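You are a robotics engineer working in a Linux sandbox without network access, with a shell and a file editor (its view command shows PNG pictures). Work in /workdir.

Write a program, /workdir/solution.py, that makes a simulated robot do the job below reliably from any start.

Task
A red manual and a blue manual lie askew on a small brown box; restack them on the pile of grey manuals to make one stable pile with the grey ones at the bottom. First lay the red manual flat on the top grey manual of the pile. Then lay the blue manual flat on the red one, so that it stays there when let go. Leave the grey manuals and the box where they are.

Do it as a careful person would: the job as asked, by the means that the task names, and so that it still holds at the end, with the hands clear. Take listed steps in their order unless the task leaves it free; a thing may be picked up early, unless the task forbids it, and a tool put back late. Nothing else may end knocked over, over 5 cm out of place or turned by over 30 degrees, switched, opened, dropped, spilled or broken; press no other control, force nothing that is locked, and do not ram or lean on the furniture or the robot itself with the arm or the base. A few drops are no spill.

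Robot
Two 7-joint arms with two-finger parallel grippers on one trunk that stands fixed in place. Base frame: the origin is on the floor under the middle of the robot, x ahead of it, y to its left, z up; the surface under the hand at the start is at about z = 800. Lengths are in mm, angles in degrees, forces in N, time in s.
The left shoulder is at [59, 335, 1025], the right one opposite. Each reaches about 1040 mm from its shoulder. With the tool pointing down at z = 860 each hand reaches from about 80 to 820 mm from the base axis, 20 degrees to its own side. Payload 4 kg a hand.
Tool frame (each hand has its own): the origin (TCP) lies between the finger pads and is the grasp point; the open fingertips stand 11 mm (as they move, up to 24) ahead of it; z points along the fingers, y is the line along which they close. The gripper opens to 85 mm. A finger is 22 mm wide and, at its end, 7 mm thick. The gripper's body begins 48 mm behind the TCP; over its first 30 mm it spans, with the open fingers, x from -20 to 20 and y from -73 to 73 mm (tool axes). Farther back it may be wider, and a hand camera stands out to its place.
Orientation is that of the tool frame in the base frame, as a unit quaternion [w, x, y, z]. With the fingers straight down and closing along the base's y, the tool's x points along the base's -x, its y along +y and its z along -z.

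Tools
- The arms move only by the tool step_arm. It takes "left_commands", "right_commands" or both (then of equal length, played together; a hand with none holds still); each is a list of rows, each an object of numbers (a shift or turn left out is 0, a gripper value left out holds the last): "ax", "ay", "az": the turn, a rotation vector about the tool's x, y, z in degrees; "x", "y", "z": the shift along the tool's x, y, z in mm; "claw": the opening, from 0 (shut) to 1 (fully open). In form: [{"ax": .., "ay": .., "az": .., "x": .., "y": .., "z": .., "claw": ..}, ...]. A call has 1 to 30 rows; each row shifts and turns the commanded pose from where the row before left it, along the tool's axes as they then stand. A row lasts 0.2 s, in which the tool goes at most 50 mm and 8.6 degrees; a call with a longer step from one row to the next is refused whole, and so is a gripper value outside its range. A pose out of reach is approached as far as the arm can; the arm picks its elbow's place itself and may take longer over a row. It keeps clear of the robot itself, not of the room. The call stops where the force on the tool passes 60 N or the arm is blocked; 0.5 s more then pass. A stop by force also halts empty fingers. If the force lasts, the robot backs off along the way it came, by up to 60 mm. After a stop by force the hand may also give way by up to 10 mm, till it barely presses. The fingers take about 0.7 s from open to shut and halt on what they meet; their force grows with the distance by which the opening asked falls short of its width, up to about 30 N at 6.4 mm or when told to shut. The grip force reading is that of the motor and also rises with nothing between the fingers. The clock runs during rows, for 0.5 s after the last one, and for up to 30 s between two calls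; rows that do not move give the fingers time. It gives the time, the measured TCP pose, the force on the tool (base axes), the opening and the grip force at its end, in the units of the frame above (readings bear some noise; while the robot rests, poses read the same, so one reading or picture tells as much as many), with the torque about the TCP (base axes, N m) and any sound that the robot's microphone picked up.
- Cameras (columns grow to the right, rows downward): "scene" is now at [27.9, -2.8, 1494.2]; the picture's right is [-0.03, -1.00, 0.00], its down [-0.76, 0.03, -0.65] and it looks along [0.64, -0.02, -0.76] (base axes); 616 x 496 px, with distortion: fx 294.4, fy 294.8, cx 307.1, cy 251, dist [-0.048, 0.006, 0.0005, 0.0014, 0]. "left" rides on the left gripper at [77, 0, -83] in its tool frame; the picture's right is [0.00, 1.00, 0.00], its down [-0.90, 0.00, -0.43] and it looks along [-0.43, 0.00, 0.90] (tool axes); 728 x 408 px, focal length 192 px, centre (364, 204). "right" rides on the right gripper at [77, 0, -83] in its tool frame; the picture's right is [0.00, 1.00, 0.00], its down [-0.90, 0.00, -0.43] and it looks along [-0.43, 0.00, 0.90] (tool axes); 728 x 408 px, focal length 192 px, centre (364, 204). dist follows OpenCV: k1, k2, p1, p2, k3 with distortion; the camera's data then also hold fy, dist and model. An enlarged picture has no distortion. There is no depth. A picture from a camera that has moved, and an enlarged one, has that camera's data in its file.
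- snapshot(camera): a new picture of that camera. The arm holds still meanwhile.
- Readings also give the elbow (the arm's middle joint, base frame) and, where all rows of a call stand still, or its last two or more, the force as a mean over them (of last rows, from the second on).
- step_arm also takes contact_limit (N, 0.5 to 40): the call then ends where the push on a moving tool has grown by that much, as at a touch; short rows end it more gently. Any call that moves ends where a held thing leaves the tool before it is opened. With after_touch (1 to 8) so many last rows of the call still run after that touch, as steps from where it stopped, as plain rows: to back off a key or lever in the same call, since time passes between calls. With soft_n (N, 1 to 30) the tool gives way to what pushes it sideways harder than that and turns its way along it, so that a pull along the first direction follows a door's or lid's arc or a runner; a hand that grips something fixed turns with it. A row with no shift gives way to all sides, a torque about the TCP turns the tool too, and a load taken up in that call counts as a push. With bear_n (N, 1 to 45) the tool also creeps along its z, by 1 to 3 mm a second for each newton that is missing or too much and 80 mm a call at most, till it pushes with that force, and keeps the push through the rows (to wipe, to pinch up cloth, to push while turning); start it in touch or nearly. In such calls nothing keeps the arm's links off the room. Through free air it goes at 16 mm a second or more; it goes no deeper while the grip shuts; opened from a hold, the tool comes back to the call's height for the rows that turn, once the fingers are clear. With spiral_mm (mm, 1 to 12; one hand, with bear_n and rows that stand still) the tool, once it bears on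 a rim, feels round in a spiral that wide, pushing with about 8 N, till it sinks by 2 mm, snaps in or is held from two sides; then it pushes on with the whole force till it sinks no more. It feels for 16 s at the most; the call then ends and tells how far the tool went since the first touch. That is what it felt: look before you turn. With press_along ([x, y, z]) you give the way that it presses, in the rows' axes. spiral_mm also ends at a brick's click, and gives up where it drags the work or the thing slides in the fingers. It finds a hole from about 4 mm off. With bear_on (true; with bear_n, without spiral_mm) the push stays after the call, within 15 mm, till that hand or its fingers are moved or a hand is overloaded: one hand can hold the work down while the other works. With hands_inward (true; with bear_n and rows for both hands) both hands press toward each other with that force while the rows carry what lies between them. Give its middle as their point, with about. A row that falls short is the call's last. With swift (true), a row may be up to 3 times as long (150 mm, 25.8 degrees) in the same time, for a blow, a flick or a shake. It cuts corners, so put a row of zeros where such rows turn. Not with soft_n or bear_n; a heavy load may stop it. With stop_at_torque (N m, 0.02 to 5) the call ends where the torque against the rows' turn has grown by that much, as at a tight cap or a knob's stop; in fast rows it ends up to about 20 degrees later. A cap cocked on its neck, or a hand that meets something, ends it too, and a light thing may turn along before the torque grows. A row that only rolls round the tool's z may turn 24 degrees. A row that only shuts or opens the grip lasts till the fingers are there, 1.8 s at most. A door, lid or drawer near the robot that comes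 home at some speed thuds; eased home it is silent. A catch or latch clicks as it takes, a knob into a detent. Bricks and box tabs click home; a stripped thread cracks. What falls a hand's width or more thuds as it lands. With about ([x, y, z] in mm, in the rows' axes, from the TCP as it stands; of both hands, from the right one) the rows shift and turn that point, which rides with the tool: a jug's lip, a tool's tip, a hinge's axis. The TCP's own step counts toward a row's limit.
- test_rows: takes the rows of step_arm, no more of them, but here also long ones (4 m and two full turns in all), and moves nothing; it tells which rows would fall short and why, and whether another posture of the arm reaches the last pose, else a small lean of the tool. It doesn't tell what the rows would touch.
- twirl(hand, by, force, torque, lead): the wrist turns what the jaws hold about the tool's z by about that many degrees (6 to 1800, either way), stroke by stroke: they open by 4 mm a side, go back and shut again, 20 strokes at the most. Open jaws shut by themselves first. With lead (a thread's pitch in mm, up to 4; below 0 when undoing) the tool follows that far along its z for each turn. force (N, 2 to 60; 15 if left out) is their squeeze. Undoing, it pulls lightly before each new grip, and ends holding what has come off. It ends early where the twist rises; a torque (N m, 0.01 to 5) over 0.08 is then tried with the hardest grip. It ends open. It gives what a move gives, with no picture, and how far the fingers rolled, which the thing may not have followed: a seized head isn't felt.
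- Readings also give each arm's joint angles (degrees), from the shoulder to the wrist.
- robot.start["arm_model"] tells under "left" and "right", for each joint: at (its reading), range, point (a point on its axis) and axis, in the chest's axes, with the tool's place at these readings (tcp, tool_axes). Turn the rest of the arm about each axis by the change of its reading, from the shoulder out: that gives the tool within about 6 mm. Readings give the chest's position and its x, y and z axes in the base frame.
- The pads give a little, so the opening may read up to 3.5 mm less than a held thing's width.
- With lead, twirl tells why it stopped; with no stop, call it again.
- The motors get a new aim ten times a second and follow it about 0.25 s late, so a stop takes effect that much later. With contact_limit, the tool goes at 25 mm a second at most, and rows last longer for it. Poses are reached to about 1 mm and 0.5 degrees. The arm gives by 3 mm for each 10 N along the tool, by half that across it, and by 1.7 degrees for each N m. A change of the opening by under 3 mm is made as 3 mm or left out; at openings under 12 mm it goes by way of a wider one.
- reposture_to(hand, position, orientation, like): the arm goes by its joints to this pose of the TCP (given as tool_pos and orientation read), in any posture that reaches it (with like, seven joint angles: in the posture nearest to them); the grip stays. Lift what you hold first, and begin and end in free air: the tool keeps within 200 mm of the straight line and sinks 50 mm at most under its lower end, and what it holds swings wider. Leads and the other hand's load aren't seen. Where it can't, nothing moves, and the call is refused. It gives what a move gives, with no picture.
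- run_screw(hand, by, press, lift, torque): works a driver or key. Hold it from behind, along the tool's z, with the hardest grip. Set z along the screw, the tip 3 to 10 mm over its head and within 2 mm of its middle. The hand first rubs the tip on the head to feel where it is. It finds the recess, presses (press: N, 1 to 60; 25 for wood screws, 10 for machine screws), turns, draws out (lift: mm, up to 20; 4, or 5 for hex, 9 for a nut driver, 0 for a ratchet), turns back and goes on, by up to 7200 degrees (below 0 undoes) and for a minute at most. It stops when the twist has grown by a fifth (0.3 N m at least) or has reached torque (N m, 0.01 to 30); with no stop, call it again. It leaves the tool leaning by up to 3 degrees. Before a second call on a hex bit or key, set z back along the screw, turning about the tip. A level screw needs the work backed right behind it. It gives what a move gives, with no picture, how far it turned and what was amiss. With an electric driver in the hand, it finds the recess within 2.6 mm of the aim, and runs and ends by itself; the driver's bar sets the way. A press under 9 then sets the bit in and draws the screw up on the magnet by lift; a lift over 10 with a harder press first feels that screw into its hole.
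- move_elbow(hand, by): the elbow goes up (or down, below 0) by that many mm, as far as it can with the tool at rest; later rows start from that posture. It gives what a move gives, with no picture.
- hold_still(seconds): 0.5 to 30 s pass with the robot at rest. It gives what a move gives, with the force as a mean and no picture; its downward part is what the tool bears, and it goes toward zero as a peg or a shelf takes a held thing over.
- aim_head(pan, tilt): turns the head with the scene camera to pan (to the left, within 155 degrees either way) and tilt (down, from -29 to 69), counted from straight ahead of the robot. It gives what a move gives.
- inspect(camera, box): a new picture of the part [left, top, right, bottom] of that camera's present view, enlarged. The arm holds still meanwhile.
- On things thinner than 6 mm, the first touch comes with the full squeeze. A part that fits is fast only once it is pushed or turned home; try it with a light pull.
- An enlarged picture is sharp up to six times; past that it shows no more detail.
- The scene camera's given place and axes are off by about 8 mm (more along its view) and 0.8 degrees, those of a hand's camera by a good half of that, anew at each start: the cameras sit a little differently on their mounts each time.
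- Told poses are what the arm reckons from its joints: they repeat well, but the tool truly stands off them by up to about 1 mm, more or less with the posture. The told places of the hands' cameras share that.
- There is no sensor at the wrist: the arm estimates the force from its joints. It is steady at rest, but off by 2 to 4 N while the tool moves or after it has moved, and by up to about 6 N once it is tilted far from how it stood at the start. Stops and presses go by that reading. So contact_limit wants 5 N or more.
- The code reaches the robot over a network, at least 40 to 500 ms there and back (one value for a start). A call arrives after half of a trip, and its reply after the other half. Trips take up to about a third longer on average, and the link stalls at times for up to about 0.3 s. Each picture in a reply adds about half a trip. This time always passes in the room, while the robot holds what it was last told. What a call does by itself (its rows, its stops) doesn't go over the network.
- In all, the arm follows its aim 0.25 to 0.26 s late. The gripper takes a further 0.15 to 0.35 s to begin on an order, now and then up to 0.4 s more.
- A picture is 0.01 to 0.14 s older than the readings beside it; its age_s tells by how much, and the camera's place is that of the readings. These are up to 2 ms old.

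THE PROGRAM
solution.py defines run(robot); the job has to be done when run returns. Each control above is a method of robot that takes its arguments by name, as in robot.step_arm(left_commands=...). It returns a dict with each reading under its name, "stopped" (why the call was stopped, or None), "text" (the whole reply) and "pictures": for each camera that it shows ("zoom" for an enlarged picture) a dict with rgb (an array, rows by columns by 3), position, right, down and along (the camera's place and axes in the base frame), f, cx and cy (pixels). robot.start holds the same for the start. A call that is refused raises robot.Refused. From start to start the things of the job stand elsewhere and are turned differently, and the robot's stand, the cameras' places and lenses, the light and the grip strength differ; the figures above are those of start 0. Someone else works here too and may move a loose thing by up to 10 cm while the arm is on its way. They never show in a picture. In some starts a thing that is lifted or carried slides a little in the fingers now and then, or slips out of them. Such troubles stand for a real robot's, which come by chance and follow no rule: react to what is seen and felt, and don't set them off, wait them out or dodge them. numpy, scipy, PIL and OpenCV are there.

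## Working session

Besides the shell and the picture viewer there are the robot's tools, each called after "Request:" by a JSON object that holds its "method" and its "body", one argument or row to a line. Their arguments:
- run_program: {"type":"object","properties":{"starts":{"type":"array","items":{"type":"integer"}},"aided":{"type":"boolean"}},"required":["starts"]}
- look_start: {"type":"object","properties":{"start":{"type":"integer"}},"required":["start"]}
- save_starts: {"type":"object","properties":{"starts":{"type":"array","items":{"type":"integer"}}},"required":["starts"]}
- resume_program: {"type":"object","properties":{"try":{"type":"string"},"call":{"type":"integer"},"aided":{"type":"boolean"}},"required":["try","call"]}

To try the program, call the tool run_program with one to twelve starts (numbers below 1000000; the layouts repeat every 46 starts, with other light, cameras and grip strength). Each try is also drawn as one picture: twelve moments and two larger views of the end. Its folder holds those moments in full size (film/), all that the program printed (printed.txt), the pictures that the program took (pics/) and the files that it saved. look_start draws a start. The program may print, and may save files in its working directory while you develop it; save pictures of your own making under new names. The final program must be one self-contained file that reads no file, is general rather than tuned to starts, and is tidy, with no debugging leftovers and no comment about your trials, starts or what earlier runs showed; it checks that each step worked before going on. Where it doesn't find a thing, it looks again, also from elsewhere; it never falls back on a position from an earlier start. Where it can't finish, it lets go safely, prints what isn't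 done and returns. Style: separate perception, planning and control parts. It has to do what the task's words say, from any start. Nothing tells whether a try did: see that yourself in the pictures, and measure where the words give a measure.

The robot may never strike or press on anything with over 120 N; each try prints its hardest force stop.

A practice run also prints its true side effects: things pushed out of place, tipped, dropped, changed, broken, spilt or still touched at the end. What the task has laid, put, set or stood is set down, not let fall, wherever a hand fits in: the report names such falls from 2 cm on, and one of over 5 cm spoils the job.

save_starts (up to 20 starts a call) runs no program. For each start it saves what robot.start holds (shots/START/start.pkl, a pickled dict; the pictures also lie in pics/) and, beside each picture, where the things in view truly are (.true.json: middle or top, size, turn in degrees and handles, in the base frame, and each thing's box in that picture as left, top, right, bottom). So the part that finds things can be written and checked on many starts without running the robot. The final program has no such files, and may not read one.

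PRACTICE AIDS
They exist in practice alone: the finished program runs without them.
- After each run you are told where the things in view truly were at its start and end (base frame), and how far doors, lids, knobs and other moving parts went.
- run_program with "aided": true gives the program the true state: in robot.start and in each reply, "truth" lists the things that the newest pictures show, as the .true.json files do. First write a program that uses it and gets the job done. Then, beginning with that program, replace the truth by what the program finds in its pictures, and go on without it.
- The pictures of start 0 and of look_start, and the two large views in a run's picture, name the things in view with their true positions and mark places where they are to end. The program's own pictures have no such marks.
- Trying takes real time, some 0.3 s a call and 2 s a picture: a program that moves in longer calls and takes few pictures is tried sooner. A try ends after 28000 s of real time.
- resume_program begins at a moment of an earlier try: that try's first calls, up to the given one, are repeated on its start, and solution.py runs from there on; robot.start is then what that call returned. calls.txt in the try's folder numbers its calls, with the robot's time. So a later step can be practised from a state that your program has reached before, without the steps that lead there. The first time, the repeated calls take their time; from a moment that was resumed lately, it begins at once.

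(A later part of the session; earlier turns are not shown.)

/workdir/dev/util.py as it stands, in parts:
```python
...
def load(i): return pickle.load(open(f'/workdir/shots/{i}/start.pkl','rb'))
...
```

```bash
cd /workdir; cat src/d_planning.py src/e_control.py
```

```text
# ================================================================ planning

Block = namedtuple("Block", "pose size")
# hold: the tool in the manual's frame. resting: the manual as it is let go.
Setdown = namedtuple("Setdown", "resting touching opening")
Push = namedtuple("Push", "start end")

BOX_FOOTPRINT = np.array([124.0, 104.0])
PILE_SPREAD = np.array([15.0, 10.0, 0.0])   # how far each grey manual may jut out below the next
FULL_OPENING = 85.0
APPROACH_OPENING = 44.0
STAND_OFF = 65.0        # the hand comes in and draws out over this length
HOVER_Z = 1050.0        # height at which the empty hand travels
PAD_WIDTH, PAD_LENGTH = 22.0, 37.5


def tool_axes(direction, pitch=0.0):
    """Fingers along direction, sloping down by pitch, one above the other; camera to the right."""
    slope = np.radians(pitch)
    along = turn(direction * UP) @ [np.cos(slope), 0, -np.sin(slope)]
    right = turn(direction * UP) @ [0, -1, 0]
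    return np.column_stack([right, np.cross(along, right), along])


def finger_swing(opening):
    """The angle (rad) of the fingers' links, and how far the tips stand ahead of the TCP."""
    link, rest = np.hypot(37, 44), np.arctan2(37, 44)
    angle = np.arcsin((opening / 2 - 5.7) / link)
    return rest - angle, link * np.cos(angle) - 33


def rod(start, end, radius, widths):
    """Balls (x, y, z, radius) along a link that runs between two (y, z) places."""
    count = int(np.hypot(*np.subtract(end, start)) / max(radius, 5)) + 2
    return [(x, y, z, radius) for y, z in np.linspace(start, end, count) for x in widths]


BODY = np.array(rod((0, -88), (0, -150), 39, [0]) + rod((0, -165), (0, -320), 47, [0]) +
                rod((-22, -56), (22, -56), 8, [-12, 0, 12]) +           # palm
                rod((0, -92), (0, -98), 22, [60, 86]) +                 # hand camera
                rod((-34, -152), (34, -152), 17, [50, 66]))             # wrist camera


def hand_balls(opening):
    """The hand at this opening, as balls in the tool's frame."""
    swing, tip = finger_swing(opening)
    face = opening / 2
    knuckle = (30.6 + 31.5 * np.cos(swing) + 6.1 * np.sin(swing),
               -83.1 + 31.5 * np.sin(swing) - 6.1 * np.cos(swing))
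    finger = np.array(
        rod((face, tip), (face, tip - PAD_LENGTH), 0, [-11, -5.5, 0, 5.5, 11]) +
        rod((face + 7.5, tip), (face + 7.5, tip - PAD_LENGTH), 0, [-11, -5.5, 0, 5.5, 11]) +
        rod((face + 14, tip - 5), (face + 14, tip - 40), 0, [-7, 0, 7]) +
        rod((face + 7.5, tip - 44.5), (13.2, -77), 6, [-13.5, 0, 13.5]) +
        rod((face + 25.5, tip - 51), knuckle, 6, [-8, 8]))
    return np.vstack([finger, finger * [1, -1, 1, 1], BODY])


def manual_balls():
    """Points around a manual's lower and upper rim, as balls in its frame."""
    rim = np.vstack([np.linspace(a, b, 24) for a, b in zip(LINE_FROM[:4], LINE_TO[:4])])
    return np.column_stack([np.vstack([rim, rim * [1, 1, -1]]), np.zeros(2 * len(rim))])


def room(balls, poses, blocks):
    """The least gap between the balls, at any of the poses, and the blocks."""
    points = np.vstack([pose.to_world(balls[:, :3]) for pose in poses])
    radii = np.tile(balls[:, 3], len(poses))
    least = np.inf
    for block in blocks:
        beyond = np.abs(block.pose.to_local(points)) - block.size / 2
        gaps = np.linalg.norm(np.maximum(beyond, 0), axis=1) + np.minimum(beyond.max(1), 0)
        least = min(least, (gaps - radii).min())
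    return least


TABLE = Block(Pose([0, 0, TABLE_Z - 500]), np.array([9000, 9000, 1000.0]))


def pile_blocks(top):
    """The top grey manual and those under it, which may lie a little askew."""
    layers = max(1, round((top.place[2] + THICKNESS / 2 - TABLE_Z) / THICKNESS))
    return [Block(top.shifted(-layer * THICKNESS * UP), MANUAL + 2 * layer * PILE_SPREAD)
            for layer in range(layers)]


def box_block(manual):
    """The box that carries this manual."""
    height = manual.place[2] - THICKNESS / 2 - TABLE_Z
    return Block(manual.shifted(-(height + THICKNESS) / 2 * UP), np.append(BOX_FOOTPRINT, height))


class ArmModel:
    """The joints of one arm, in the base frame."""

    def __init__(self, start, side):
        model = start["arm_model"][side]
        chest = Pose(start["chest position"], np.transpose(start["chest axes"]))
        self.at = np.array(model["at"])
        self.low, self.high = np.transpose(model["range"])
        self.points = chest.to_world(model["point"])
        self.axes = unit(np.array(model["axis"]) @ chest.axes.T)
        self.tool = chest @ Pose(model["tcp"], np.transpose(model["tool_axes"]))
        self.shoulder, elbow, wrist = self.points[[1, 3, 5]]
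        self.upper_arm, self.forearm, self.hand = np.linalg.norm(
            [elbow - self.shoulder, wrist - elbow, self.tool.place - wrist], axis=1)

    def forward(self, joints):
        """The tool's pose and the elbow's place at these joint angles."""
        moved = [Pose(np.zeros(3))]
        for point, axes in zip(self.points, turn(self.axes * (joints - self.at)[:, None])):
            moved.append(moved[-1] @ Pose(point - axes @ point, axes))
        return moved[-1] @ self.tool, moved[3].to_world(self.points[3])

    def strain(self, places, directions):
        """How hard it is to put the TCP at places, pointing along directions, with the
        elbow up: 0 is easy, 1 or more is at the end of the arm's or the wrist's range."""
        line = places - self.hand * directions - self.shoulder
        span = np.linalg.norm(line, axis=-1, keepdims=True)
        ahead = (self.upper_arm ** 2 - self.forearm ** 2 + span ** 2) / (2 * span)
        rise = np.sqrt(np.maximum(self.upper_arm ** 2 - ahead ** 2, 0))
        line = line / span
        forearm = unit((span - ahead) * line - rise * unit(UP - line * line[..., 2:]))
        bend = np.degrees(np.arccos(np.clip((forearm * directions).sum(-1), -1, 1)))
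        span = span[..., 0]
        return np.max([(span - (self.upper_arm + self.forearm - 110)) / 90, (370 - span) / 90,
                       (bend - 92) / 22, (32 - bend) / 22, 0 * span], axis=0)

    def strain_at(self, *poses):
        return max(self.strain(pose.place, pose.axes[:, 2]) for pose in poses)

    def posture(self, pose):
        """Joint angles for this pose, with the elbow up and the wrist bent backward."""
        line = pose.place - self.hand * pose.axes[:, 2] - self.shoulder
        sideways = wrap(heading(line) - heading(pose.axes[:, 2]))
        seed = np.array([-heading(line), 50, 0, 95, np.clip(1.3 * sideways, -100, 100), -80, 50])

        def residuals(joints):
            tool, _ = self.forward(joints)
            return np.concatenate([tool.place - pose.place, 5 * turn_between(tool.axes, pose.axes),
                                   [0.05 * joints[2]], 0.002 * (joints - seed)])

        return least_squares(residuals, seed, bounds=(self.low + 3, self.high - 3)).x


def pinch_candidates():
    """Ways to pinch a manual by its faces, in its frame, with the leverage of its weight."""
    tip = finger_swing(THICKNESS)[1]
    places, directions = [], []
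    for start, end in zip(LINE_FROM[:4] * [1, 1, 0], LINE_TO[:4] * [1, 1, 0]):
        inward = heading(np.cross(UP, end - start))
        length = np.linalg.norm(end - start)
        for along in np.concatenate([[0, 4, 8], np.linspace(14, length - 14, 11), length - [8, 4, 0]]):
            for slant in np.arange(-42, 43, 6.0):
                direction = turn((inward + slant) * UP)[:, 0]
                for depth in np.arange(24, 46, 3.0):
                    places.append(start + unit(end - start) * along + (depth - tip) * direction)
                    directions.append(direction)
    places, directions = np.array(places), np.array(directions)
    # The weight prises the pads apart about the ends of the chord that points at the middle.
    middles = places + (tip - PAD_LENGTH / 2) * directions
    offsets = np.arange(-22, 22.5, 1.0)[:, None] * unit(middles)[:, None]
    chord = middles[:, None] + offsets
    on_pad = ((np.abs((offsets * directions[:, None]).sum(2)) <= PAD_LENGTH / 2) &
              (np.abs(np.cross(offsets, directions[:, None])[..., 2]) <= PAD_WIDTH / 2) &
              (np.abs(chord[..., :2]) <= MANUAL[:2] / 2).all(2))
    arm = np.where(on_pad, np.linalg.norm(chord, axis=2), np.inf).min(1)
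    return places, directions, arm / np.maximum(on_pad.sum(1), 1)


def squared_on(support, yaw):
    """The pose of a manual lying square on support, turned the way nearest to yaw."""
    return flat_pose(support.place + THICKNESS * UP, yaw + wrap(support.yaw - yaw, 180))


def drawn_back(tool, length=STAND_OFF):
    return tool.shifted(-length * unit(tool.axes[:, 2] * [1, 1, 0]))


def plan_setdown(model, hold, goal, blocks):
    """How to let go of a manual, held at hold, so that it lies flat as near to goal as the
    lower finger allows. The manual is sloped so that the knuckles stay off the table."""
    rise = max(8.0, TABLE_Z + 66 - (goal.place[2] - THICKNESS / 2))
    opening = min(THICKNESS + 2 * (rise + 2), FULL_OPENING)
    pull_back = finger_swing(THICKNESS)[1] - finger_swing(opening)[1]
    shut, opened, rim = hand_balls(THICKNESS), hand_balls(opening), manual_balls()
    others = [block for block in blocks if block.pose.place[2] > goal.place[2] - THICKNESS / 2]
    for overhang in np.arange(25, 81, 5.0):
        for axis in (1, 0):
            half = MANUAL[axis] / 2
            if half - overhang < 42 or abs(hold.place[axis]) < half - 45:
                continue
            outward = np.sign(hold.place[axis]) * np.eye(3)[axis]
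            resting = goal @ Pose(overhang * outward)
            hinge = -half * outward - THICKNESS / 2 * UP
            slope = np.degrees(np.arcsin(rise / (2 * half)))
            touching = resting @ Pose(hinge, turn(slope * np.cross(outward, UP))) @ Pose(-hinge)
            # The opening fingers draw the manual back with them.
            touching = drawn_back(touching @ hold, -pull_back) @ hold.inverse()
            tool = touching @ hold
            way_out = [drawn_back(tool, length) for length in (0, 15, 30, 50)]
            if (model.strain_at(tool, way_out[-1]) < 1 and room(shut, [tool], blocks) > 4 and
                    room(opened, way_out, blocks) > 5 and room(opened, [tool], [TABLE]) > 1 and
                    room(rim, [touching], others) > 3):
                return Setdown(resting, touching, opening)
    return None


def plan_pinch(model, manual, support, blocks, blocks_later):
    """The best hold on a manual that can be taken here and let go on support.

    Returns the hold and the pose in which the manual is to lie, or None.
    """
    places, directions, leverage = pinch_candidates()
    here = model.strain(manual.to_world(places), directions @ manual.axes.T)
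    here = np.maximum(here, model.strain(manual.to_world(places - STAND_OFF * directions),
                                         directions @ manual.axes.T))
    options = []
    for flip in (0, 180):
        goal = squared_on(support, support.yaw + flip)
        there = model.strain(goal.to_world(places - 60 * directions) + 25 * UP,
                             directions @ goal.axes.T)
        swing = abs(wrap(goal.yaw - manual.yaw))
        cost = leverage + 1.5 * (here ** 2 + there ** 2) + swing / 180
        usable = np.flatnonzero((here < 1) & (there < 1) & (leverage < 6))
        options += [(cost[index], index, goal) for index in usable]
    options.sort(key=lambda option: option[0])
    shut, opened = hand_balls(THICKNESS), hand_balls(APPROACH_OPENING)
    best, best_cost = None, np.inf
    for cost, index, goal in options:
        if cost >= best_cost:
            break
        hold = Pose(places[index], tool_axes(heading(directions[index])))
        tool = manual @ hold
        back = drawn_back(tool)
        way_in = [tool, tool.toward(back, 0.3), tool.toward(back, 0.6), back, back.shifted(50 * UP)]
        if (room(shut, [tool], blocks) < 5 or room(BODY, [tool], [Block(manual, MANUAL)]) < 10 or
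                room(opened, way_in, blocks + [TABLE]) < 7):
            continue
        setdown = plan_setdown(model, hold, goal, blocks_later)
        if setdown:
            cost += max(0.0, goal.gap_to(setdown.resting)[0] - 50) / 25
            if cost < best_cost:
                best, best_cost = (hold, goal), cost
    return best


def plan_carry(manual, setdown, blocks):
    """Poses of the carried manual: where it waits over the pile, and the way down from there."""
    rim = manual_balls()
    others = [block for block in blocks if block.pose.place[2] > setdown.resting.place[2]]
    above = setdown.touching.shifted(10 * UP)
    sides = [np.zeros(3)] + [length * side * setdown.resting.axes[:, 0]
                             for length in (15, 30, 45) for side in (1, -1)]
    for side in sides:
        high = flat_pose([*(setdown.resting.place + side)[:2], manual.place[2]], setdown.resting.yaw)
        low = above.shifted(side)
        if room(rim, [high.toward(low, share) for share in np.linspace(0, 1, 12)], others) > 10:
            break
    return high, [low, above]


def plan_push(model, manual, goal, blocks):
    """One stroke of the shut fingertips on a flat manual's edge that brings it toward goal."""
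    offset = manual.to_local(goal.place) * [1, 1, 0]
    twist = np.radians(wrap(goal.yaw - manual.yaw, 180))
    gyration = (MANUAL[:2] ** 2).sum() / 12 * 0.9
    balls = hand_balls(0.0)
    tips = balls[balls[:, 2] > 15, :3]
    best, best_cost = None, np.linalg.norm([*offset[:2], 100 * twist]) - 2
    for axis in (0, 1):
        inward = np.sign(offset[axis]) * np.eye(3)[axis]
        across = np.cross(UP, inward)
        ahead = offset @ inward
        if ahead < 3:
            continue
        # The tips hold on the edge within a cone; a line of push off the middle turns the manual.
        shift = ahead * inward + np.clip(offset @ across, -0.4 * ahead, 0.4 * ahead) * across
        edge = -MANUAL[axis] / 2 * inward
        spot = (np.cross(edge, shift)[2] - gyration * twist) / ahead
        limit = MANUAL[1 - axis] / 2 - 30
        contact = edge + np.clip(spot, -limit, limit) * across
        turned = np.cross(contact, shift)[2] / gyration
        after = manual.stepped([*shift, 0, 0, np.degrees(turned)])
        left_over = np.linalg.norm([*(offset - shift)[:2], 100 * (twist - turned)])
        normal = manual.axes @ inward
        for pitch in (30, 45, 60):
            for slant in (0, 15, -15, 30, -30, 45, -45, 60, -60):
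                axes = tool_axes(heading(normal) + slant, pitch)
                lead = tips @ axes.T @ normal
                foremost = axes @ tips[lead > lead.max() - 0.5].mean(0)
                touch, end = (Pose(pose.to_world(contact + (THICKNESS / 2 - 1) * UP) - foremost, axes)
                              for pose in (manual, after))
                start = touch.shifted(-16 * normal)
                strain = model.strain_at(start, end)
                cost = left_over + 2 * strain ** 2 + abs(slant) / 60 + (pitch - 30) / 30
                if (strain < 1 and cost < best_cost and
                        room(balls, [start.shifted(60 * UP), start, touch, end], blocks + [TABLE]) > 2):
                    best, best_cost = Push(start, end), cost
    return best


# ================================================================ control

class Arm:
    """Moves one arm. All arms share the robot's latest readings."""

    LOWEST_ELBOW = 990.0

    def __init__(self, robot, side, readings):
        self.robot, self.side, self.readings = robot, side, readings
        self.model = ArmModel(robot.start, side)

    def read(self, name):
        return self.readings[f"{self.side}_{name}"]

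    @property
    def pose(self):
        w, x, y, z = self.read("orientation")
        return Pose(self.read("tool_pos"), Rotation.from_quat([x, y, z, w]).as_matrix())

    @property
    def opening(self):
        return self.read("gripper_width")

    def call(self, control, **arguments):
        """Run one of the robot's controls; returns why it was stopped, or None."""
        reply = control(**arguments)
        self.readings.update(reply)
        return reply["stopped"]

    def play(self, rows, **options):
        return self.call(self.robot.step_arm, **{f"{self.side}_commands": rows}, **options)

    def move(self, goal, speed=150.0, spin=35.0, **options):
        """Go straight to a pose, easing in and out; returns why it was stopped, or None."""
        start = self.pose
        distance, angle = start.gap_to(goal)
        count = int(np.ceil(max(distance / speed, angle / spin, 0.05) * 5 * np.pi / 2))
        shares = (1 - np.cos(np.linspace(0, np.pi, count + 1)[1:])) / 2
        path = [start.toward(goal, share) for share in shares] + [goal]
        while path:
            batch, path = (path, []) if len(path) <= 30 else (path[:20], path[20:])
            rows = []
            for before, after in zip([self.pose] + batch, batch):
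                step = [*before.to_local(after.place), *turn_between(before.axes, after.axes)]
                rows.append(dict(zip(("x", "y", "z", "ax", "ay", "az"), map(float, step))))
            stopped = self.play(rows, **options) or self.keep_elbow_up()
            if stopped:
                return stopped
        return None

    def keep_elbow_up(self):
        if self.read("elbow")[2] < self.LOWEST_ELBOW:
            return self.call(self.robot.move_elbow, hand=self.side, by=150)
        return None

    def travel(self, goal):
        """Take the empty hand to a pose high above the table, in a posture with the elbow up."""
        here = self.pose
        if here.place[2] < HOVER_Z - 10:
            self.move(here.shifted((HOVER_Z - here.place[2]) * UP))
        x, y, z, w = map(float, Rotation.from_matrix(goal.axes).as_quat())
        return self.call(self.robot.reposture_to, hand=self.side, position=goal.place.tolist(),
                         orientation=[w, x, y, z], like=self.model.posture(goal).tolist())

    def open_to(self, opening, stages=1):
        widths = np.linspace(self.opening, opening, stages + 1)[1:]
        return self.play([{"claw": float(np.clip(w / FULL_OPENING, 0, 1))} for w in widths])
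```

```bash
cd /workdir; cat dev/aided_job.py dev/logwrap.py dev/tv.py dev/tp.py dev/mont.py dev/util.py dev/kin.py
```

```text
def zoom(robot,camera,pose,centre,radius,f,c):
    l=pose.to_local(centre); u=np.array(c)+f*l[:2]/l[2]; s=f*radius/np.linalg.norm(l)
    size=(616,496) if camera=='scene' else (728,408)
    box=[max(0,int(u[0]-s)),max(0,int(u[1]-s*.8)),min(size[0],int(u[0]+s)),min(size[1],int(u[1]+s*.8))]
    return robot.inspect(camera=camera,box=box)
def run(robot):
    rd=dict(robot.start); L=Arm(robot,'left',rd); R=Arm(robot,'right',rd)
    sc=robot.start['pictures']['scene']; S=View(sc,np.zeros(6))
    def scene(c,r=230): return zoom(robot,'scene',S.told,c,r,sc['f'],(sc['cx'],sc['cy']))
    CAM=Pose([77,0,-83],np.column_stack([[0,1,0],unit(np.array([-.902,0,-.431])),unit(np.array([-.431,0,.902]))]))
    def hand(c,r=230): return zoom(robot,'left',L.pose@CAM,c,r,192.5,(364,204))
    def mans(r): return [t for t in r['truth'] if t['name']=='lab manual']
    def fp(t): return flat_pose(t['centre'],t['yaw'])
    def near(r,p): return min(mans(r),key=lambda t:np.linalg.norm((t['centre']-p.place)*[1,1,6])+3*abs(wrap(t['yaw']-p.yaw,180)))
    def track(p):
        t=near(scene(p.place),p); q=flat_pose(t['centre'],p.yaw+wrap(t['yaw']-p.yaw,180))
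        if p.gap_to(q)[0]>8: print('MOVED',p.place,q.place,q.yaw)
        return q
    down=np.diag([-1.,1,-1])
    R.move(Pose([300,-480,1200],turn(-35*UP)@down),250,40); L.move(Pose([280,520,1150],turn(20*UP)@down),250,40)
    r=robot.inspect(camera='scene',box=[0,0,616,496]); print(r['text'])
    ms=sorted(mans(r),key=lambda t:-t['centre'][2]); W=dict(red=fp(ms[0]),blue=fp(ms[1]),grey=fp(ms[2]))
    W['red']=track(W['red']); W['grey']=track(W['grey'])
    az=heading(W['red'].place-L.model.shoulder); c=W['red'].place
    L.move(Pose(np.r_[c[:2],1090]-40*turn(az*UP)[:,0],turn(az*UP)@down),250,40); hand(c); 
    for name,on in (('red','grey'),('blue','red')):
        def blocks(): return pile_blocks(W['grey'])+[box]+[Block(W[o],MANUAL) for o in ('red','blue') if o!=name]
        for attempt in range(3):
            box=box_block(W['blue'])
            hold,goal=plan_pinch(L.model,W[name],W[on],blocks(),blocks())
            tool=W[name]@hold; back=drawn_back(tool); h=heading(tool.axes[:,2])
            if attempt==0 and name=='red':
                d=turn(h*UP)[:,0]; hov=np.r_[(W[name].place-130*d)[:2],1050]
                L.travel(Pose(hov,tool_axes(h,35)@turn(-90*UP))); hand(W['red'].place); hand(W['grey'].place)
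                L.move(Pose(np.r_[back.place[:2],1050],tool_axes(h,30))); hand(W['red'].place); scene(W['red'].place)
            elif attempt==0: L.travel(Pose(np.r_[back.place[:2],1050],tool_axes(h,15)))
            L.open_to(APPROACH_OPENING); L.move(back.shifted(50*UP)); L.move(back)
            new=track(W[name])
            if new.gap_to(W[name])[0]<3: break
            r=scene(new.place,450); ms=sorted(mans(r),key=lambda t:-t['centre'][2]); W[name]=new
            if name=='red': W['blue']=fp(ms[1])
            L.move(back.shifted(100*UP))
        L.move(tool.shifted(UP),60,contact_limit=12); L.open_to(0)
        m=track(W[name]); hold=Pose((m.inverse()@L.pose).place*[1,1,0],hold.axes)
        if L.move(tool.shifted(22*UP),50): scene(m.place,450); return
        m=track(L.pose@hold.inverse()); W[on]=track(W[on]); goal=squared_on(W[on],goal.yaw)
        sd=plan_setdown(L.model,hold,goal,blocks()); high,ways=plan_carry(m,sd,blocks())
        for s in np.linspace(0,1,4)[1:]:
            if L.move(m.toward(high,s)@hold,120,25): scene(m.toward(high,s).place,450); return
        r=scene(goal.place,280); p=L.pose@hold.inverse(); t=near(r,p); q=flat_pose(t['centre'],p.yaw+wrap(t['yaw']-p.yaw,180)); print('IN HAND',p.to_local(q.place),wrap(q.yaw-p.yaw),t['tilt'])
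        n=near(r,W[on])
        if np.linalg.norm(n['centre']-W[on].place)>5: print('SUPPORT MOVED',n); return
        if p.gap_to(q)[0]>8:
            hh=q.inverse()@L.pose; hold=Pose(hh.place*[1,1,0],tool_axes(heading(hh.axes[:,2]))); sd=plan_setdown(L.model,hold,goal,blocks()); high,ways=plan_carry(m,sd,blocks())
        for w in ways:
            if L.move(w@hold,60,12): scene(goal.place,450); return
        scene(goal.place,280)
        L.move((sd.touching@hold).shifted(1*UP),20,contact_limit=12); L.open_to(sd.opening,3)
        L.move(drawn_back(L.pose,50),60); L.move(L.pose.shifted(50*UP)); L.open_to(0)
        W[name]=track(sd.resting); print('RESTING',sd.resting.to_local(W[name].place),wrap(W[name].yaw-sd.resting.yaw))
        for k in range(2):
            pu=plan_push(L.model,W[name],goal,blocks())
            if not pu: break
            L.move(pu.start.shifted(50*UP)); L.move(pu.start,80); L.move(pu.end,40,contact_limit=15); L.move(pu.start.toward(pu.end,.3).shifted(15*UP),80); L.move(L.pose.shifted(35*UP))
            W[name]=track(goal); print('PUSHED',goal.to_local(W[name].place),wrap(W[name].yaw-goal.yaw))
        L.move(drawn_back(L.pose,60).shifted(100*UP))


# ---- development only: logs every call
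import json as _json
class _Logged:
    def __init__(s, robot):
        s._r = robot; s.start = robot.start; s.Refused = robot.Refused; s.log = open('log.jsonl', 'w'); s.truth = robot.start.get('truth'); s.n = 0
    def __getattr__(s, name):
        f = getattr(s._r, name)
        def call(**kw):
            r = f(**kw); s.n += 1
            if r.get('pictures') and 'truth' in r: s.truth = r['truth']
            rec = {k: v for k, v in r.items() if k not in ('pictures', 'text', 'arm_model')}
            rec.update(call=name, n=s.n, kw={k: (len(v) if k.endswith('commands') else v) for k, v in kw.items()}, pic={c: [p['f'], p['cx'], p['cy']] for c, p in (r.get('pictures') or {}).items()}, text=r['text'][:300])
            s.log.write(_json.dumps(rec, default=lambda a: np.asarray(a).tolist()) + '\n'); s.log.flush()
            if 'left_tool_pos' in r:
                h = 'right' if kw.get('hand') == 'right' or 'right_commands' in kw else 'left'
                extra = [l for l in r['text'].split('\n') if not l.startswith(('left', 'right', 'clock', 'chest', 'head'))]
                print(f"  #{s.n} {name[:6]} {h[0]} t{r['clock']} p{r[h+'_tool_pos']} F{r[h+'_force']} w{r[h+'_gripper_width']}/{r[h+'_gripper_force']} q{[round(a) for a in r[h+'_joint angles']]} e{r[h+'_elbow']}", r['stopped'] or '', extra or '')
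            elif 'truth' in r:
                print(f"  #{s.n} {name[:6]} {kw.get('camera')}", ' '.join(f"{t['centre']}{t['yaw']}/{t['tilt']}".replace('.0', '').replace(' ', '') for t in r['truth'] if t['name'] == 'lab manual' and (t['centre'][2] > 825 or t['yaw'] not in (42, 35))))
            return r
        return call
_run = run
def run(robot):
    np.set_printoptions(suppress=True, precision=1, linewidth=200)
    _run(_Logged(robot))
import sys,json,numpy as np,cv2,time
from PIL import Image
exec(open('/workdir/src/a_head.py').read()+open('/workdir/src/b_perception.py').read())
def pic(f):
    p={k:(np.array(v) if isinstance(v,list) else v) for k,v in json.load(open(f+'.json')).items()}; p['rgb']=np.array(Image.open(f+'.png').convert('RGB')); return p
def draw(im,s,col=(0,255,0)):
    v=s.view; uv=v.project(s.pose.to_world(cover_corners()))
    for p in uv: cv2.drawMarker(im,tuple(int(a) for a in p.round()),(255,255,255),cv2.MARKER_CROSS,7)
    for p in v.centre+v.focal*s.marks.rays[:,:2]/s.marks.rays[:,2:]: cv2.circle(im,tuple(int(a) for a in p.round()),1,col,-1)
def show(ims,cols,out='/workdir/tmp/m.png',scale=1):
    h=max(i.shape[0] for i in ims); w=max(i.shape[1] for i in ims); rows=-(-len(ims)//cols); M=np.zeros((h*rows,w*cols,3),'u1')
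    for k,i in enumerate(ims): M[k//cols*h:k//cols*h+i.shape[0],k%cols*w:k%cols*w+i.shape[1]]=i
    if scale!=1: M=cv2.resize(M,None,fx=scale,fy=scale,interpolation=cv2.INTER_AREA)
    Image.fromarray(M).save(out)
if __name__=='__main__':
    ims=[]
    for f,items in [('003_start0/pics/004_zoom',[('red',903),('blue',891)]),('003_start0/pics/019_zoom',[('red',930),('grey',830)]),('003_start0/pics/008_zoom',[('red',903),('grey',830)]),('004_start18/pics/013_left',[('red',903),('blue',891)]),('004_start18/pics/019_zoom',[('red',927),('grey',830),('blue',891)]),('004_start18/pics/049_zoom',[('red',842),('grey',830),('blue',891)])]:
        p=pic('../runs/'+f); v=View(p,np.zeros(6)); im=p['rgb'].copy()
        for name,z in items:
            t=time.time(); g=search_flat(v,name,np.array([750,200,z]),400); t1=time.time()
            if not g: print(f,name,'none'); continue
            s=fit_manual(v,name,g[0],FLAT_ANY_HEIGHT,25)
            print(f,name,g[0].place.round(),g[0].yaw.round(),s and (s.pose.place.round(1),s.pose.yaw.round(1),s.support.round(2),misses(s.marks,v.camera,s.pose).std().round(2)),round(t1-t,2),round(time.time()-t1,2))
            if s: draw(im,s,{'red':(0,255,0),'blue':(255,255,0),'grey':(255,0,255)}[name])
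        ims.append(im)
    show(ims,3)
import json,pickle,time,sys
exec(''.join(open('/workdir/src/'+f).read() for f in ['a_head.py','b_perception.py','d_planning.py']))
def truth(i):
    T={}
    for c in ['scene','left','right']:
        for t in json.load(open(f'../shots/{i}/pics/000_{c}.true.json'))['things']:
            if t['name']=='lab manual': T[t['centre'][2]]=flat_pose(t['centre'],t['yaw'])
    return T[903],T[891],T[830]
np.set_printoptions(suppress=True,precision=1,linewidth=200)
if __name__=='__main__':
  for i in map(int,sys.argv[1:]):
    s=pickle.load(open(f'../shots/{i}/start.pkl','rb')); M=ArmModel(s,'left'); red,blue,grey=truth(i)
    b=[Block(blue,MANUAL),box_block(blue)]+pile_blocks(grey)
    r2=squared_on(grey,0); b2=[box_block(blue),Block(r2,MANUAL)]+pile_blocks(grey)
    for name,m,sup,B in (('red',red,grey,b),('blue',blue,r2,b2)):
        t=time.time(); p=plan_pinch(M,m,sup,B,B); t=time.time()-t
        if not p: print(i,name,'NONE',t); continue
        hold,goal=p; sd=plan_setdown(M,hold,goal,B); tool=m@hold; t2=sd.touching@hold
        P,D,Lv=pinch_candidates(); k=np.argmin(np.linalg.norm(P-hold.place,axis=1)+np.linalg.norm(D-hold.axes[:,2],axis=1))
        pu=plan_push(M,sd.resting,goal,B)
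        print(i,name,'hold',hold.place[:2],round(heading(hold.axes[:,2])),'lev %.1f'%Lv[k],'pick %d s%.1f'%(heading(tool.axes[:,2]),M.strain_at(tool)),'place %d s%.1f'%(heading(t2.axes[:,2]),M.strain_at(t2)),'over',goal.to_local(sd.resting.place)[:2],'tilt %.1f'%sd.touching.tilt,'w',sd.opening,'push',pu and '%d %d s%.1f'%(heading(pu.end.axes[:,2]),np.degrees(np.arcsin(-pu.end.axes[2,2])),M.strain_at(pu.end)),'t %.1f'%t)
import sys, numpy as np
from PIL import Image, ImageDraw
def mont(files,cols,out,scale=1):
    ims=[Image.open(f).convert('RGB') for f in files]
    ims=[i.resize((int(i.width*scale),int(i.height*scale)),Image.LANCZOS) if scale!=1 else i for i in ims]
    w=max(i.width for i in ims); h=max(i.height for i in ims); rows=-(-len(ims)//cols)
    M=Image.new('RGB',(w*cols,h*rows)); d=ImageDraw.Draw(M)
    for k,(i,f) in enumerate(zip(ims,files)):
        M.paste(i,(k%cols*w,k//cols*h)); d.text((k%cols*w+3,k//cols*h+3),'/'.join(f.split('/')[-3:]),fill=(255,255,0))
    M.save(out)
if __name__=='__main__': mont(sys.argv[3:],int(sys.argv[1]),'/workdir/tmp/m.png',float(sys.argv[2]))
import pickle, json, numpy as np, cv2
def load(i): return pickle.load(open(f'/workdir/shots/{i}/start.pkl','rb'))
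def project(p,X):
    d=np.asarray(X,float)-p['position']
    z=d@p['along']; x=d@p['right']/z; y=d@p['down']/z
    if p.get('dist') is not None:
        k1,k2,p1,p2,k3=p['dist']; r2=x*x+y*y; s=1+k1*r2+k2*r2**2+k3*r2**3
        x,y=x*s+2*p1*x*y+p2*(r2+2*x*x), y*s+p1*(r2+2*y*y)+2*p2*x*y
    return np.stack([p['cx']+p['f']*x,p['cy']+p.get('fy',p['f'])*y],-1),z
def ortho(p,z=800,x=(0,1500),y=(-700,1000),res=2.):
    xs=np.arange(x[1],x[0],-res); ys=np.arange(y[1],y[0],-res)
    X,Y=np.meshgrid(xs,ys,indexing='ij')
    uv,d=project(p,np.stack([X,Y,np.full_like(X,z)],-1))
    uv[d<1]=-1
    im=cv2.remap(p['rgb'],uv[...,0].astype('f4'),uv[...,1].astype('f4'),cv2.INTER_LINEAR)
    for v in range(x[0],x[1],100):
        r=int((x[1]-v)/res); cv2.line(im,(0,r),(im.shape[1],r),(0,200,0),1); cv2.putText(im,str(v),(0,r-2),0,.4,(255,255,0))
    for v in range(y[0],y[1],100):
        c=int((y[1]-v)/res); cv2.line(im,(c,0),(c,im.shape[0]),(0,200,0),1); cv2.putText(im,str(v),(c,12),0,.4,(255,255,0))
    return im
from base import *
class Kin:
    def __init__(s,start,h):
        m=start['arm_model'][h]; C=np.array(start['chest axes']).T; o=np.array(start['chest position'])
        s.at=np.array(m['at']); s.lim=np.array(m['range']); s.pt=np.array(m['point'])@C.T+o
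        s.ax=np.array([unit(a) for a in m['axis']])@C.T; s.tcp=C@m['tcp']+o; s.R=C@np.array(m['tool_axes']).T
    def fk(s,q):
        R=np.eye(3); t=np.zeros(3); P=[];A=[]
        Rs=Rot.from_rotvec(s.ax*np.radians(np.array(q)-s.at)[:,None]).as_matrix()
        for i in range(7):
            P.append(R@s.pt[i]+t); A.append(R@s.ax[i]); t=t+R@(s.pt[i]-Rs[i]@s.pt[i]); R=R@Rs[i]
        return R@s.tcp+t,R@s.R,np.array(P),np.array(A)
    def ik(s,p,R,q,it=60):
        q=np.array(q,float)
        for _ in range(it):
            p0,R0,P,A=s.fk(q); e=np.r_[(p-p0)/300,Rot.from_matrix(R@R0.T).as_rotvec()]
            if np.linalg.norm(e)<1e-3: return q
            J=np.vstack([np.cross(A,p0-P).T/300,A.T]); d=J.T@np.linalg.solve(J@J.T+1e-3*np.eye(6),e)
            d*=min(1,.4/np.abs(d).max()); q=np.clip(q+np.degrees(d),s.lim[:,0],s.lim[:,1])
if __name__=='__main__':
    from util import load
    K=Kin(load(0),'left')
    print(K.fk([-55.6, 108.9, -96.1, 90.9, 25.8, 42.6, 171.3])[:3])
    print(K.fk(np.zeros(7)))
    rng=np.random.default_rng(0)
    for name,p,yaw in [('pick',[617,200,903],-75),('pick',[617,200,903],-45),('place',[750,450,860],0),('far',[860,500,860],0),('near',[600,250,860],0),('near',[600,250,860],-30),('pick5',[581,-187,903],-90),('place5',[799,-70,860],-20)]:
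      for side in (0,180):
        R=level(yaw)@rz(side); S=[]
        for k in range(60):
            q=K.ik(np.array(p),R,rng.uniform(K.lim[:,0],K.lim[:,1])*.8)
            if q is not None and q[1]>0: S.append((K.fk(q)[2][3],q))
        S.sort(key=lambda a:-a[0][2])
        print(name,yaw,side,len(S))
        for e,q in S[:4]: print('    ',e.round(),q.round())
```

```bash
cd /workdir/dev; python3 -c "
from util import load
s=load(4); m=s['arm_model']['left']
for k,v in m.items(): print(k,v)
print(s.keys())
"; cat ../runs/005_start4/printed.txt | head -70; nproc; free -g
```

```text
at [4.76, 8.5, -16.75, 87.46, 2.38, 84.35, 158.49]
range [[-175.0, 175.0], [-126.0, 126.0], [-175.0, 175.0], [2.0, 145.0], [-175.0, 175.0], [-117.0, 117.0], [-175.0, 175.0]]
point [[60.0, 330.0, -128.4], [60.4, 335.4, 0.0], [92.0, 339.1, 208.1], [120.6, 330.6, 416.4], [311.2, 248.4, 396.3], [409.2, 209.5, 386.0], [409.2, 209.1, 218.5]]
axis [[0.0, 0.0, -1.0], [0.0829, 0.9966, 0.0], [0.1473, -0.0123, 0.989], [0.3635, 0.9306, -0.0426], [0.9255, -0.366, -0.0976], [0.3676, 0.93, -0.0012], [0.0003, -0.0014, -1.0]]
slides [False, False, False, False, False, False, False]
tcp [409.2, 208.9, 76.5]
tool_axes [[-1.0, 0.001, -0.0003], [0.001, 1.0, -0.0014], [0.0003, -0.0014, -1.0]]
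dict_keys(['stopped', 'text', 'clock', 'left_tool_pos', 'left_orientation', 'left_force', 'left_wrist_torque', 'left_gripper_width', 'left_gripper_force', 'left_joint angles', 'left_elbow', 'right_tool_pos', 'right_orientation', 'right_force', 'right_wrist_torque', 'right_gripper_width', 'right_gripper_force', 'right_joint angles', 'right_elbow', 'chest position', 'chest axes', 'head pan, tilt', 'pictures', 'arm_model'])
  #1 step_a r t3.5 p[299.9, -480.1, 1200.2] F[-0.5, 1.1, 0.8] w85.1/0.0 q[-11, -4, 19, 82, 1, 102, 175] e[32.0, -331.1, 1444.9]  
  #2 step_a l t7.6 p[279.8, 520.3, 1149.8] F[0.9, -1.6, 0.6] w85.1/0.0 q[55, -24, 64, 92, 22, 98, 171] e[-27.2, 470.0, 1412.0]  
  #3 inspec scene [629,50,903]-30/0 [777,226,830]49/0 [636,43,891]-45/0
0.92 times; it has an f, cx and cy of its own
  #4 inspec scene [629,50,903]-30/0 [777,226,830]49/0 [636,43,891]-45/0
  #5 inspec scene [629,50,903]-30/0 [777,226,830]49/0 [636,43,891]-45/0
  #6 step_a l t13.5 p[565.1, 112.4, 1094.1] F[-1.3, -1.0, -0.5] w85.1/0.1 q[175, -52, 93, 52, 57, 111, 150] e[387.9, 343.9, 1289.0]  
  #7 inspec left [629,50,903]-30/0 [777,226,830]49/0 [636,43,891]-45/0
  #8 repost l t26.1 p[552.7, 155.3, 1049.6] F[-1.1, 0.2, -1.9] w85.1/0.0 q[-5, 15, 0, 116, 103, -46, -64] e[166.0, 345.1, 1432.2]  
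  #9 inspec left [629,50,903]-30/0 [777,226,830]49/0 [636,43,891]-45/0
  #10 inspec left [629,50,903]-30/0 [777,226,830]49/0 [636,43,891]-45/0
  #11 step_a l t32.6 p[571.7, 245.1, 1050.1] F[-0.8, -1.3, -2.7] w85.1/0.0 q[-20, 21, 0, 112, 104, -60, 35] e[197.1, 387.2, 1419.0]  
  #12 inspec left [629,50,903]-30/0 [777,226,830]49/0 [636,43,891]-45/0
  #13 inspec scene [629,50,903]-30/0 [777,226,830]49/0 [636,43,891]-45/0
  #14 step_a l t35.9 p[571.6, 245.0, 1049.9] F[-0.8, -1.2, -2.6] w44.5/0.0 q[-20, 21, 0, 112, 104, -60, 35] e[197.1, 387.2, 1419.0]  
  #15 step_a l t38.4 p[572.0, 245.0, 953.3] F[-0.1, -1.5, -3.8] w44.5/0.1 q[-32, 56, -7, 120, 82, -84, 87] e[350.0, 519.1, 1263.8]  
  #16 step_a l t40.0 p[572.2, 244.8, 902.4] F[-1.4, -0.3, -4.8] w44.5/0.1 q[-32, 63, -7, 118, 83, -84, 92] e[375.7, 534.1, 1214.3]  
  #17 inspec scene [629,50,903]-30/0 [777,226,830]49/0 [636,43,891]-45/0
  #18 step_a l t44.4 p[610.2, 192.2, 904.3] F[-0.6, 1.1, -4.0] w44.5/0.0 q[-25, 64, -10, 115, 74, -81, 91] e[398.9, 493.1, 1213.1]  
  #19 step_a l t46.2 p[610.2, 192.3, 903.9] F[-1.0, 0.5, -3.5] w12.0/37.6 q[-25, 64, -10, 115, 74, -80, 91] e[398.9, 493.1, 1213.1]  
  #20 inspec scene [629,50,903]-30/0 [777,226,830]49/0 [636,43,891]-45/0
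  #21 step_a l t48.7 p[610.5, 192.4, 925.2] F[-0.5, -0.3, -8.0] w12.0/37.8 q[-25, 60, -11, 116, 74, -80, 88] e[388.0, 488.9, 1236.0]  
  #22 inspec scene [629,50,922]-30/1 [777,226,830]49/0 [636,43,891]-45/0
  #23 inspec scene [629,50,922]-30/1 [777,226,830]49/0 [636,43,891]-45/0
  #24 step_a l t52.8 p[589.2, 242.5, 922.1] F[-3.0, 0.2, -8.8] w12.0/37.3 q[-25, 65, -16, 138, 44, -96, 115] e[403.1, 496.9, 1201.9]  
  #25 step_a l t55.8 p[584.4, 268.5, 921.7] F[-2.5, 0.6, -6.7] w12.0/37.7 q[-29, 93, -55, 144, 21, -117, 160] e[424.9, 538.9, 1009.9]  
  #26 step_a l t57.4 p[587.7, 269.6, 921.0] F[-1.4, -0.1, -6.0] w12.0/37.9 q[-30, 102, -66, 142, 24, -117, 175] e[411.9, 544.1, 939.0]  
  #27 move_e l t58.6 p[587.7, 269.5, 921.2] F[-1.3, -0.1, -6.1] w12.0/37.8 q[-30, 102, -66, 142, 24, -117, 175] e[411.9, 544.0, 940.1]  
  #28 inspec scene [716,205,919]26/1 [777,226,830]49/0 [636,43,891]-45/0
IN HAND [ 0.2  0.1 -2.6] 0.2816488101109371 1
  #29 step_a l t61.6 p[600.5, 275.8, 912.0] F[-1.4, 0.9, -6.9] w12.0/37.8 q[-30, 103, -67, 139, 23, -118, 175] e[413.0, 541.1, 936.2]  
  #30 move_e l t62.7 p[600.3, 276.0, 912.1] F[-1.3, 1.1, -6.9] w12.0/37.9 q[-30, 103, -67, 139, 23, -118, 175] e[413.1, 542.2, 936.2]  
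  #31 step_a l t66.5 p[614.5, 280.2, 901.0] F[-4.7, -1.5, -2.2] w12.0/37.6 q[-30, 104, -67, 135, 23, -117, 174] e[412.1, 539.0, 926.1]  
  #32 move_e l t67.7 p[614.6, 280.2, 901.0] F[-4.5, -1.7, -2.2] w12.0/37.8 q[-30, 104, -67, 135, 23, -117, 174] e[412.1, 539.0, 926.1]  
  #33 inspec scene [748,226,899]31/1 [777,226,830]49/0 [637,43,892]-45/1
  #34 step_a l t70.0 p[618.7, 282.8, 895.9] F[-3.5, 0.9, -0.1] w12.3/37.5 q[-29, 104, -67, 134, 22, -117, 174] e[413.1, 535.9, 924.9]  
  #35 move_e l t71.2 p[618.5, 282.8, 896.5] F[-2.5, 0.9, -0.1] w12.3/37.7 q[-29, 104, -67, 134, 22, -117, 174] e[413.9, 535.9, 925.0]  
  #36 step_a l t73.7 p[618.5, 282.5, 896.0] F[-1.7, 0.3, -2.3] w76.4/0.1 q[-29, 104, -68, 134, 21, -118, 175] e[415.2, 535.0, 929.2]  
  #37 step_a l t75.0 p[615.9, 283.0, 894.6] F[-1.1, 0.8, -0.8] w76.4/0.1 q[-29, 104, -68, 135, 22, -118, 175] e[413.9, 535.0, 925.1]  
  #38 move_e l t76.2 p[616.0, 283.0, 895.1] F[-1.3, 0.4, -0.9] w76.4/0.1 q[-29, 104, -68, 135, 22, -118, 175] e[413.9, 535.0, 925.1]  
  #39 step_a l t77.4 p[618.1, 283.2, 916.0] F[-2.7, 0.0, -2.7] w76.4/0.0 q[-29, 102, -70, 136, 18, -118, 176] e[417.1, 538.0, 944.1]  
  #40 move_e l t78.5 p[618.1, 283.2, 916.0] F[-2.8, 0.0, -2.5] w76.4/0.1 q[-29, 102, -70, 136, 18, -118, 176] e[417.1, 538.0, 944.1]  
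  #41 step_a l t80.4 p[618.0, 283.3, 915.9] F[-0.9, -0.3, -2.9] w13.1/38.0 q[-29, 102, -71, 136, 17, -117, 176] e[417.1, 538.0, 944.1]  
  #42 inspec scene [769,244,897]34/9 [777,226,830]49/0 [637,43,891]-45/0
MOVED [739.3 258.8 842. ] [777. 226. 830.] 49.00000000000001
RESTING [  0. -50. -12.] 0.0
  #43 step_a l t82.1 p[616.2, 283.9, 920.1] F[-1.0, -0.6, -5.6] w13.1/38.2 q[-29, 101, -72, 137, 16, -118, 176] e[417.0, 540.0, 949.0]  
  #44 move_e l t83.2 p[616.3, 284.0, 920.1] F[-1.0, -0.6, -5.5] w13.1/38.1 q[-29, 101, -72, 137, 16, -117, 176] e[417.0, 540.0, 949.0]  
  #45 step_a l t85.2 p[618.2, 285.2, 953.2] F[-1.4, -0.2, -6.3] w13.1/37.9 q[-29, 97, -76, 138, 11, -117, 176] e[418.9, 544.0, 979.8]  
  #46 move_e l t86.4 p[618.2, 285.5, 953.4] F[-2.4, -0.4, -7.3] w13.1/38.5 q[-29, 97, -76, 138, 11, -117, 176] e[419.2, 545.1, 980.0]  
  #47 repost l t93.7 p[499.7, -66.3, 1049.5] F[-2.0, 0.0, -3.8] w14.4/37.7 q[71, 43, -1, 87, -103, -84, 140] e[157.1, 59.1, 1331.0]  
  #48 step_a l t95.2 p[499.7, -66.3, 1050.6] F[-2.8, 0.1, -1.5] w43.5/0.1 q[71, 43, -1, 87, -103, -84, 140] e[157.0, 59.1, 1332.0]  
  #49 step_a l t97.4 p[499.4, -65.9, 940.4] F[-2.3, -0.4, -2.4] w43.5/0.1 q[76, 63, 4, 88, -96, -89, 119] e[157.0, -33.0, 1214.8]  ['heard: thud']
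  #50 step_a l t99.2 p[499.0, -65.4, 890.5] F[-3.5, -0.3, -2.6] w43.5/0.2 q[76, 69, 4, 85, -97, -89, 116] e[162.0, -50.0, 1174.0]  
  #51 inspec scene [131,-552,6]104/180 [777,226,830]49/0 [672,-106,861]-12/25
MOVED [636.  43. 891.] [ 672. -106.  861.] -12.000000000000005
  #52 inspec scene [131,-552,6]104/180 [777,226,830]49/0 [672,-106,861]-12/25
  #53 step_a l t102.6 p[500.6, -66.6, 991.2] F[-2.8, -0.2, -1.4] w43.5/0.1 q[76, 57, 4, 89, -96, -89, 124] e[151.9, -11.0, 1253.0]  
Traceback (most recent call last):
  File "solution.py", line 768, in run
    _run(_Logged(robot))
    ~~~~^^^^^^^^^^^^^^^^
  File "solution.py", line 705, in run
    hold,goal=plan_pinch(L.model,W[name],W[on],blocks(),blocks())
    ^^^^^^^^^
TypeError: cannot unpack non-iterable NoneType object
2
               total        used        free      shared  buff/cache   available
Mem:               3           0           3           0           0           3
Swap:              0           0           0
```

View /workdir/runs/005_start9/film.png

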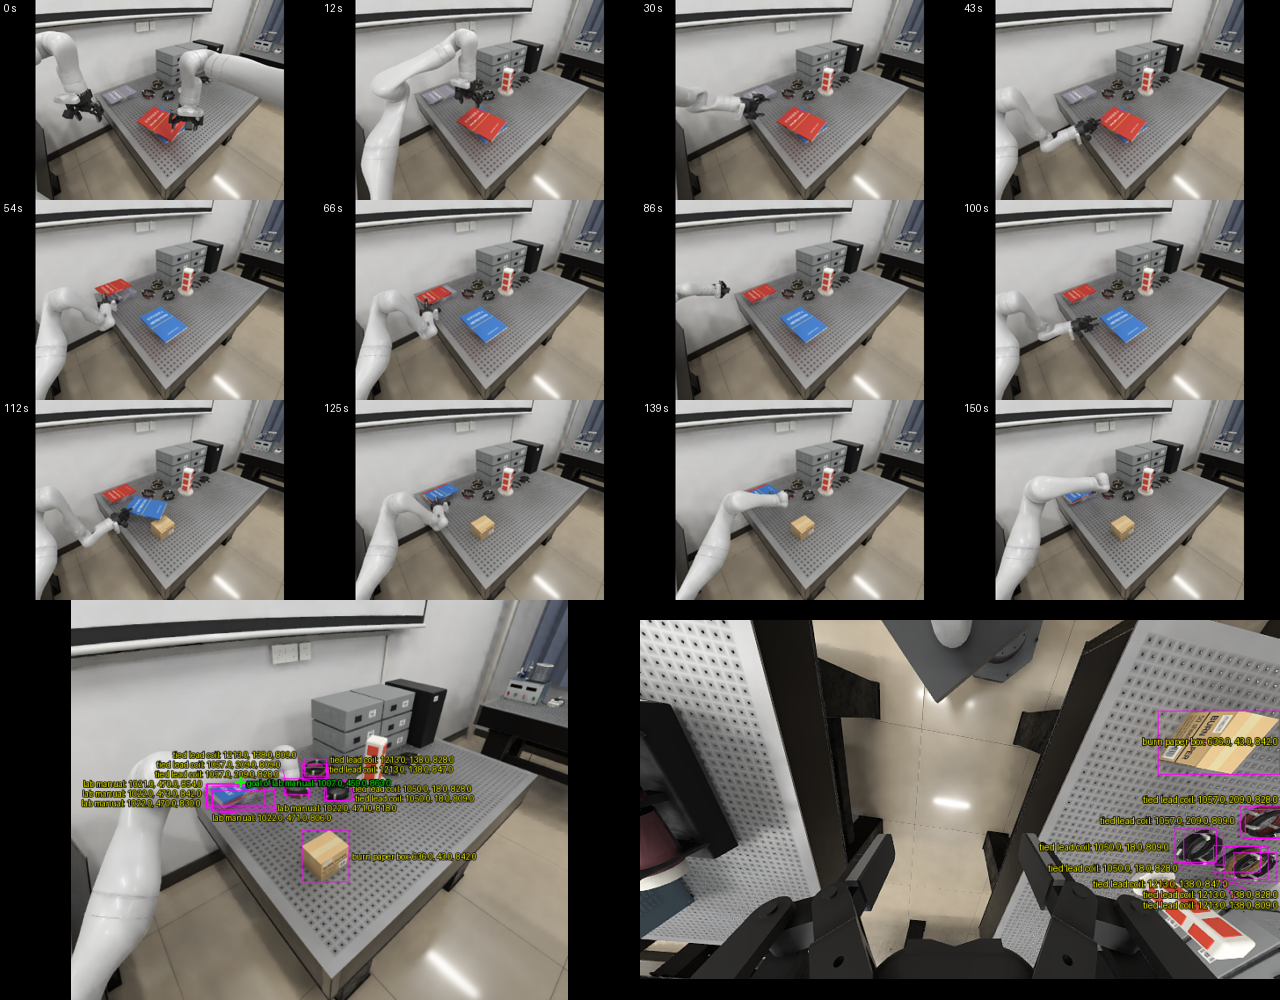

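```bash
cd /workdir/dev; ls ../runs/005_start9/pics | head -40; cat ../runs/005_start9/pics/007_zoom.json; python3 mont.py 3 0.8 $(ls ../runs/005_start9/pics/*zoom.png | head -9)
```

```text
000_left.json
000_left.png
000_right.json
000_right.png
000_scene.json
000_scene.png
004_zoom.json
004_zoom.png
005_zoom.json
005_zoom.png
006_zoom.json
006_zoom.png
009_zoom.json
009_zoom.png
012_zoom.json
012_zoom.png
013_zoom.json
013_zoom.png
016_zoom.json
016_zoom.png
017_zoom.json
017_zoom.png
022_zoom.json
022_zoom.png
026_zoom.json
026_zoom.png
028_zoom.json
028_zoom.png
029_zoom.json
029_zoom.png
035_zoom.json
035_zoom.png
038_zoom.json
038_zoom.png
046_zoom.json
046_zoom.png
054_zoom.json
054_zoom.png
064_zoom.json
064_zoom.pngcat: ../runs/005_start9/pics/007_zoom.json: No such file or directory
```

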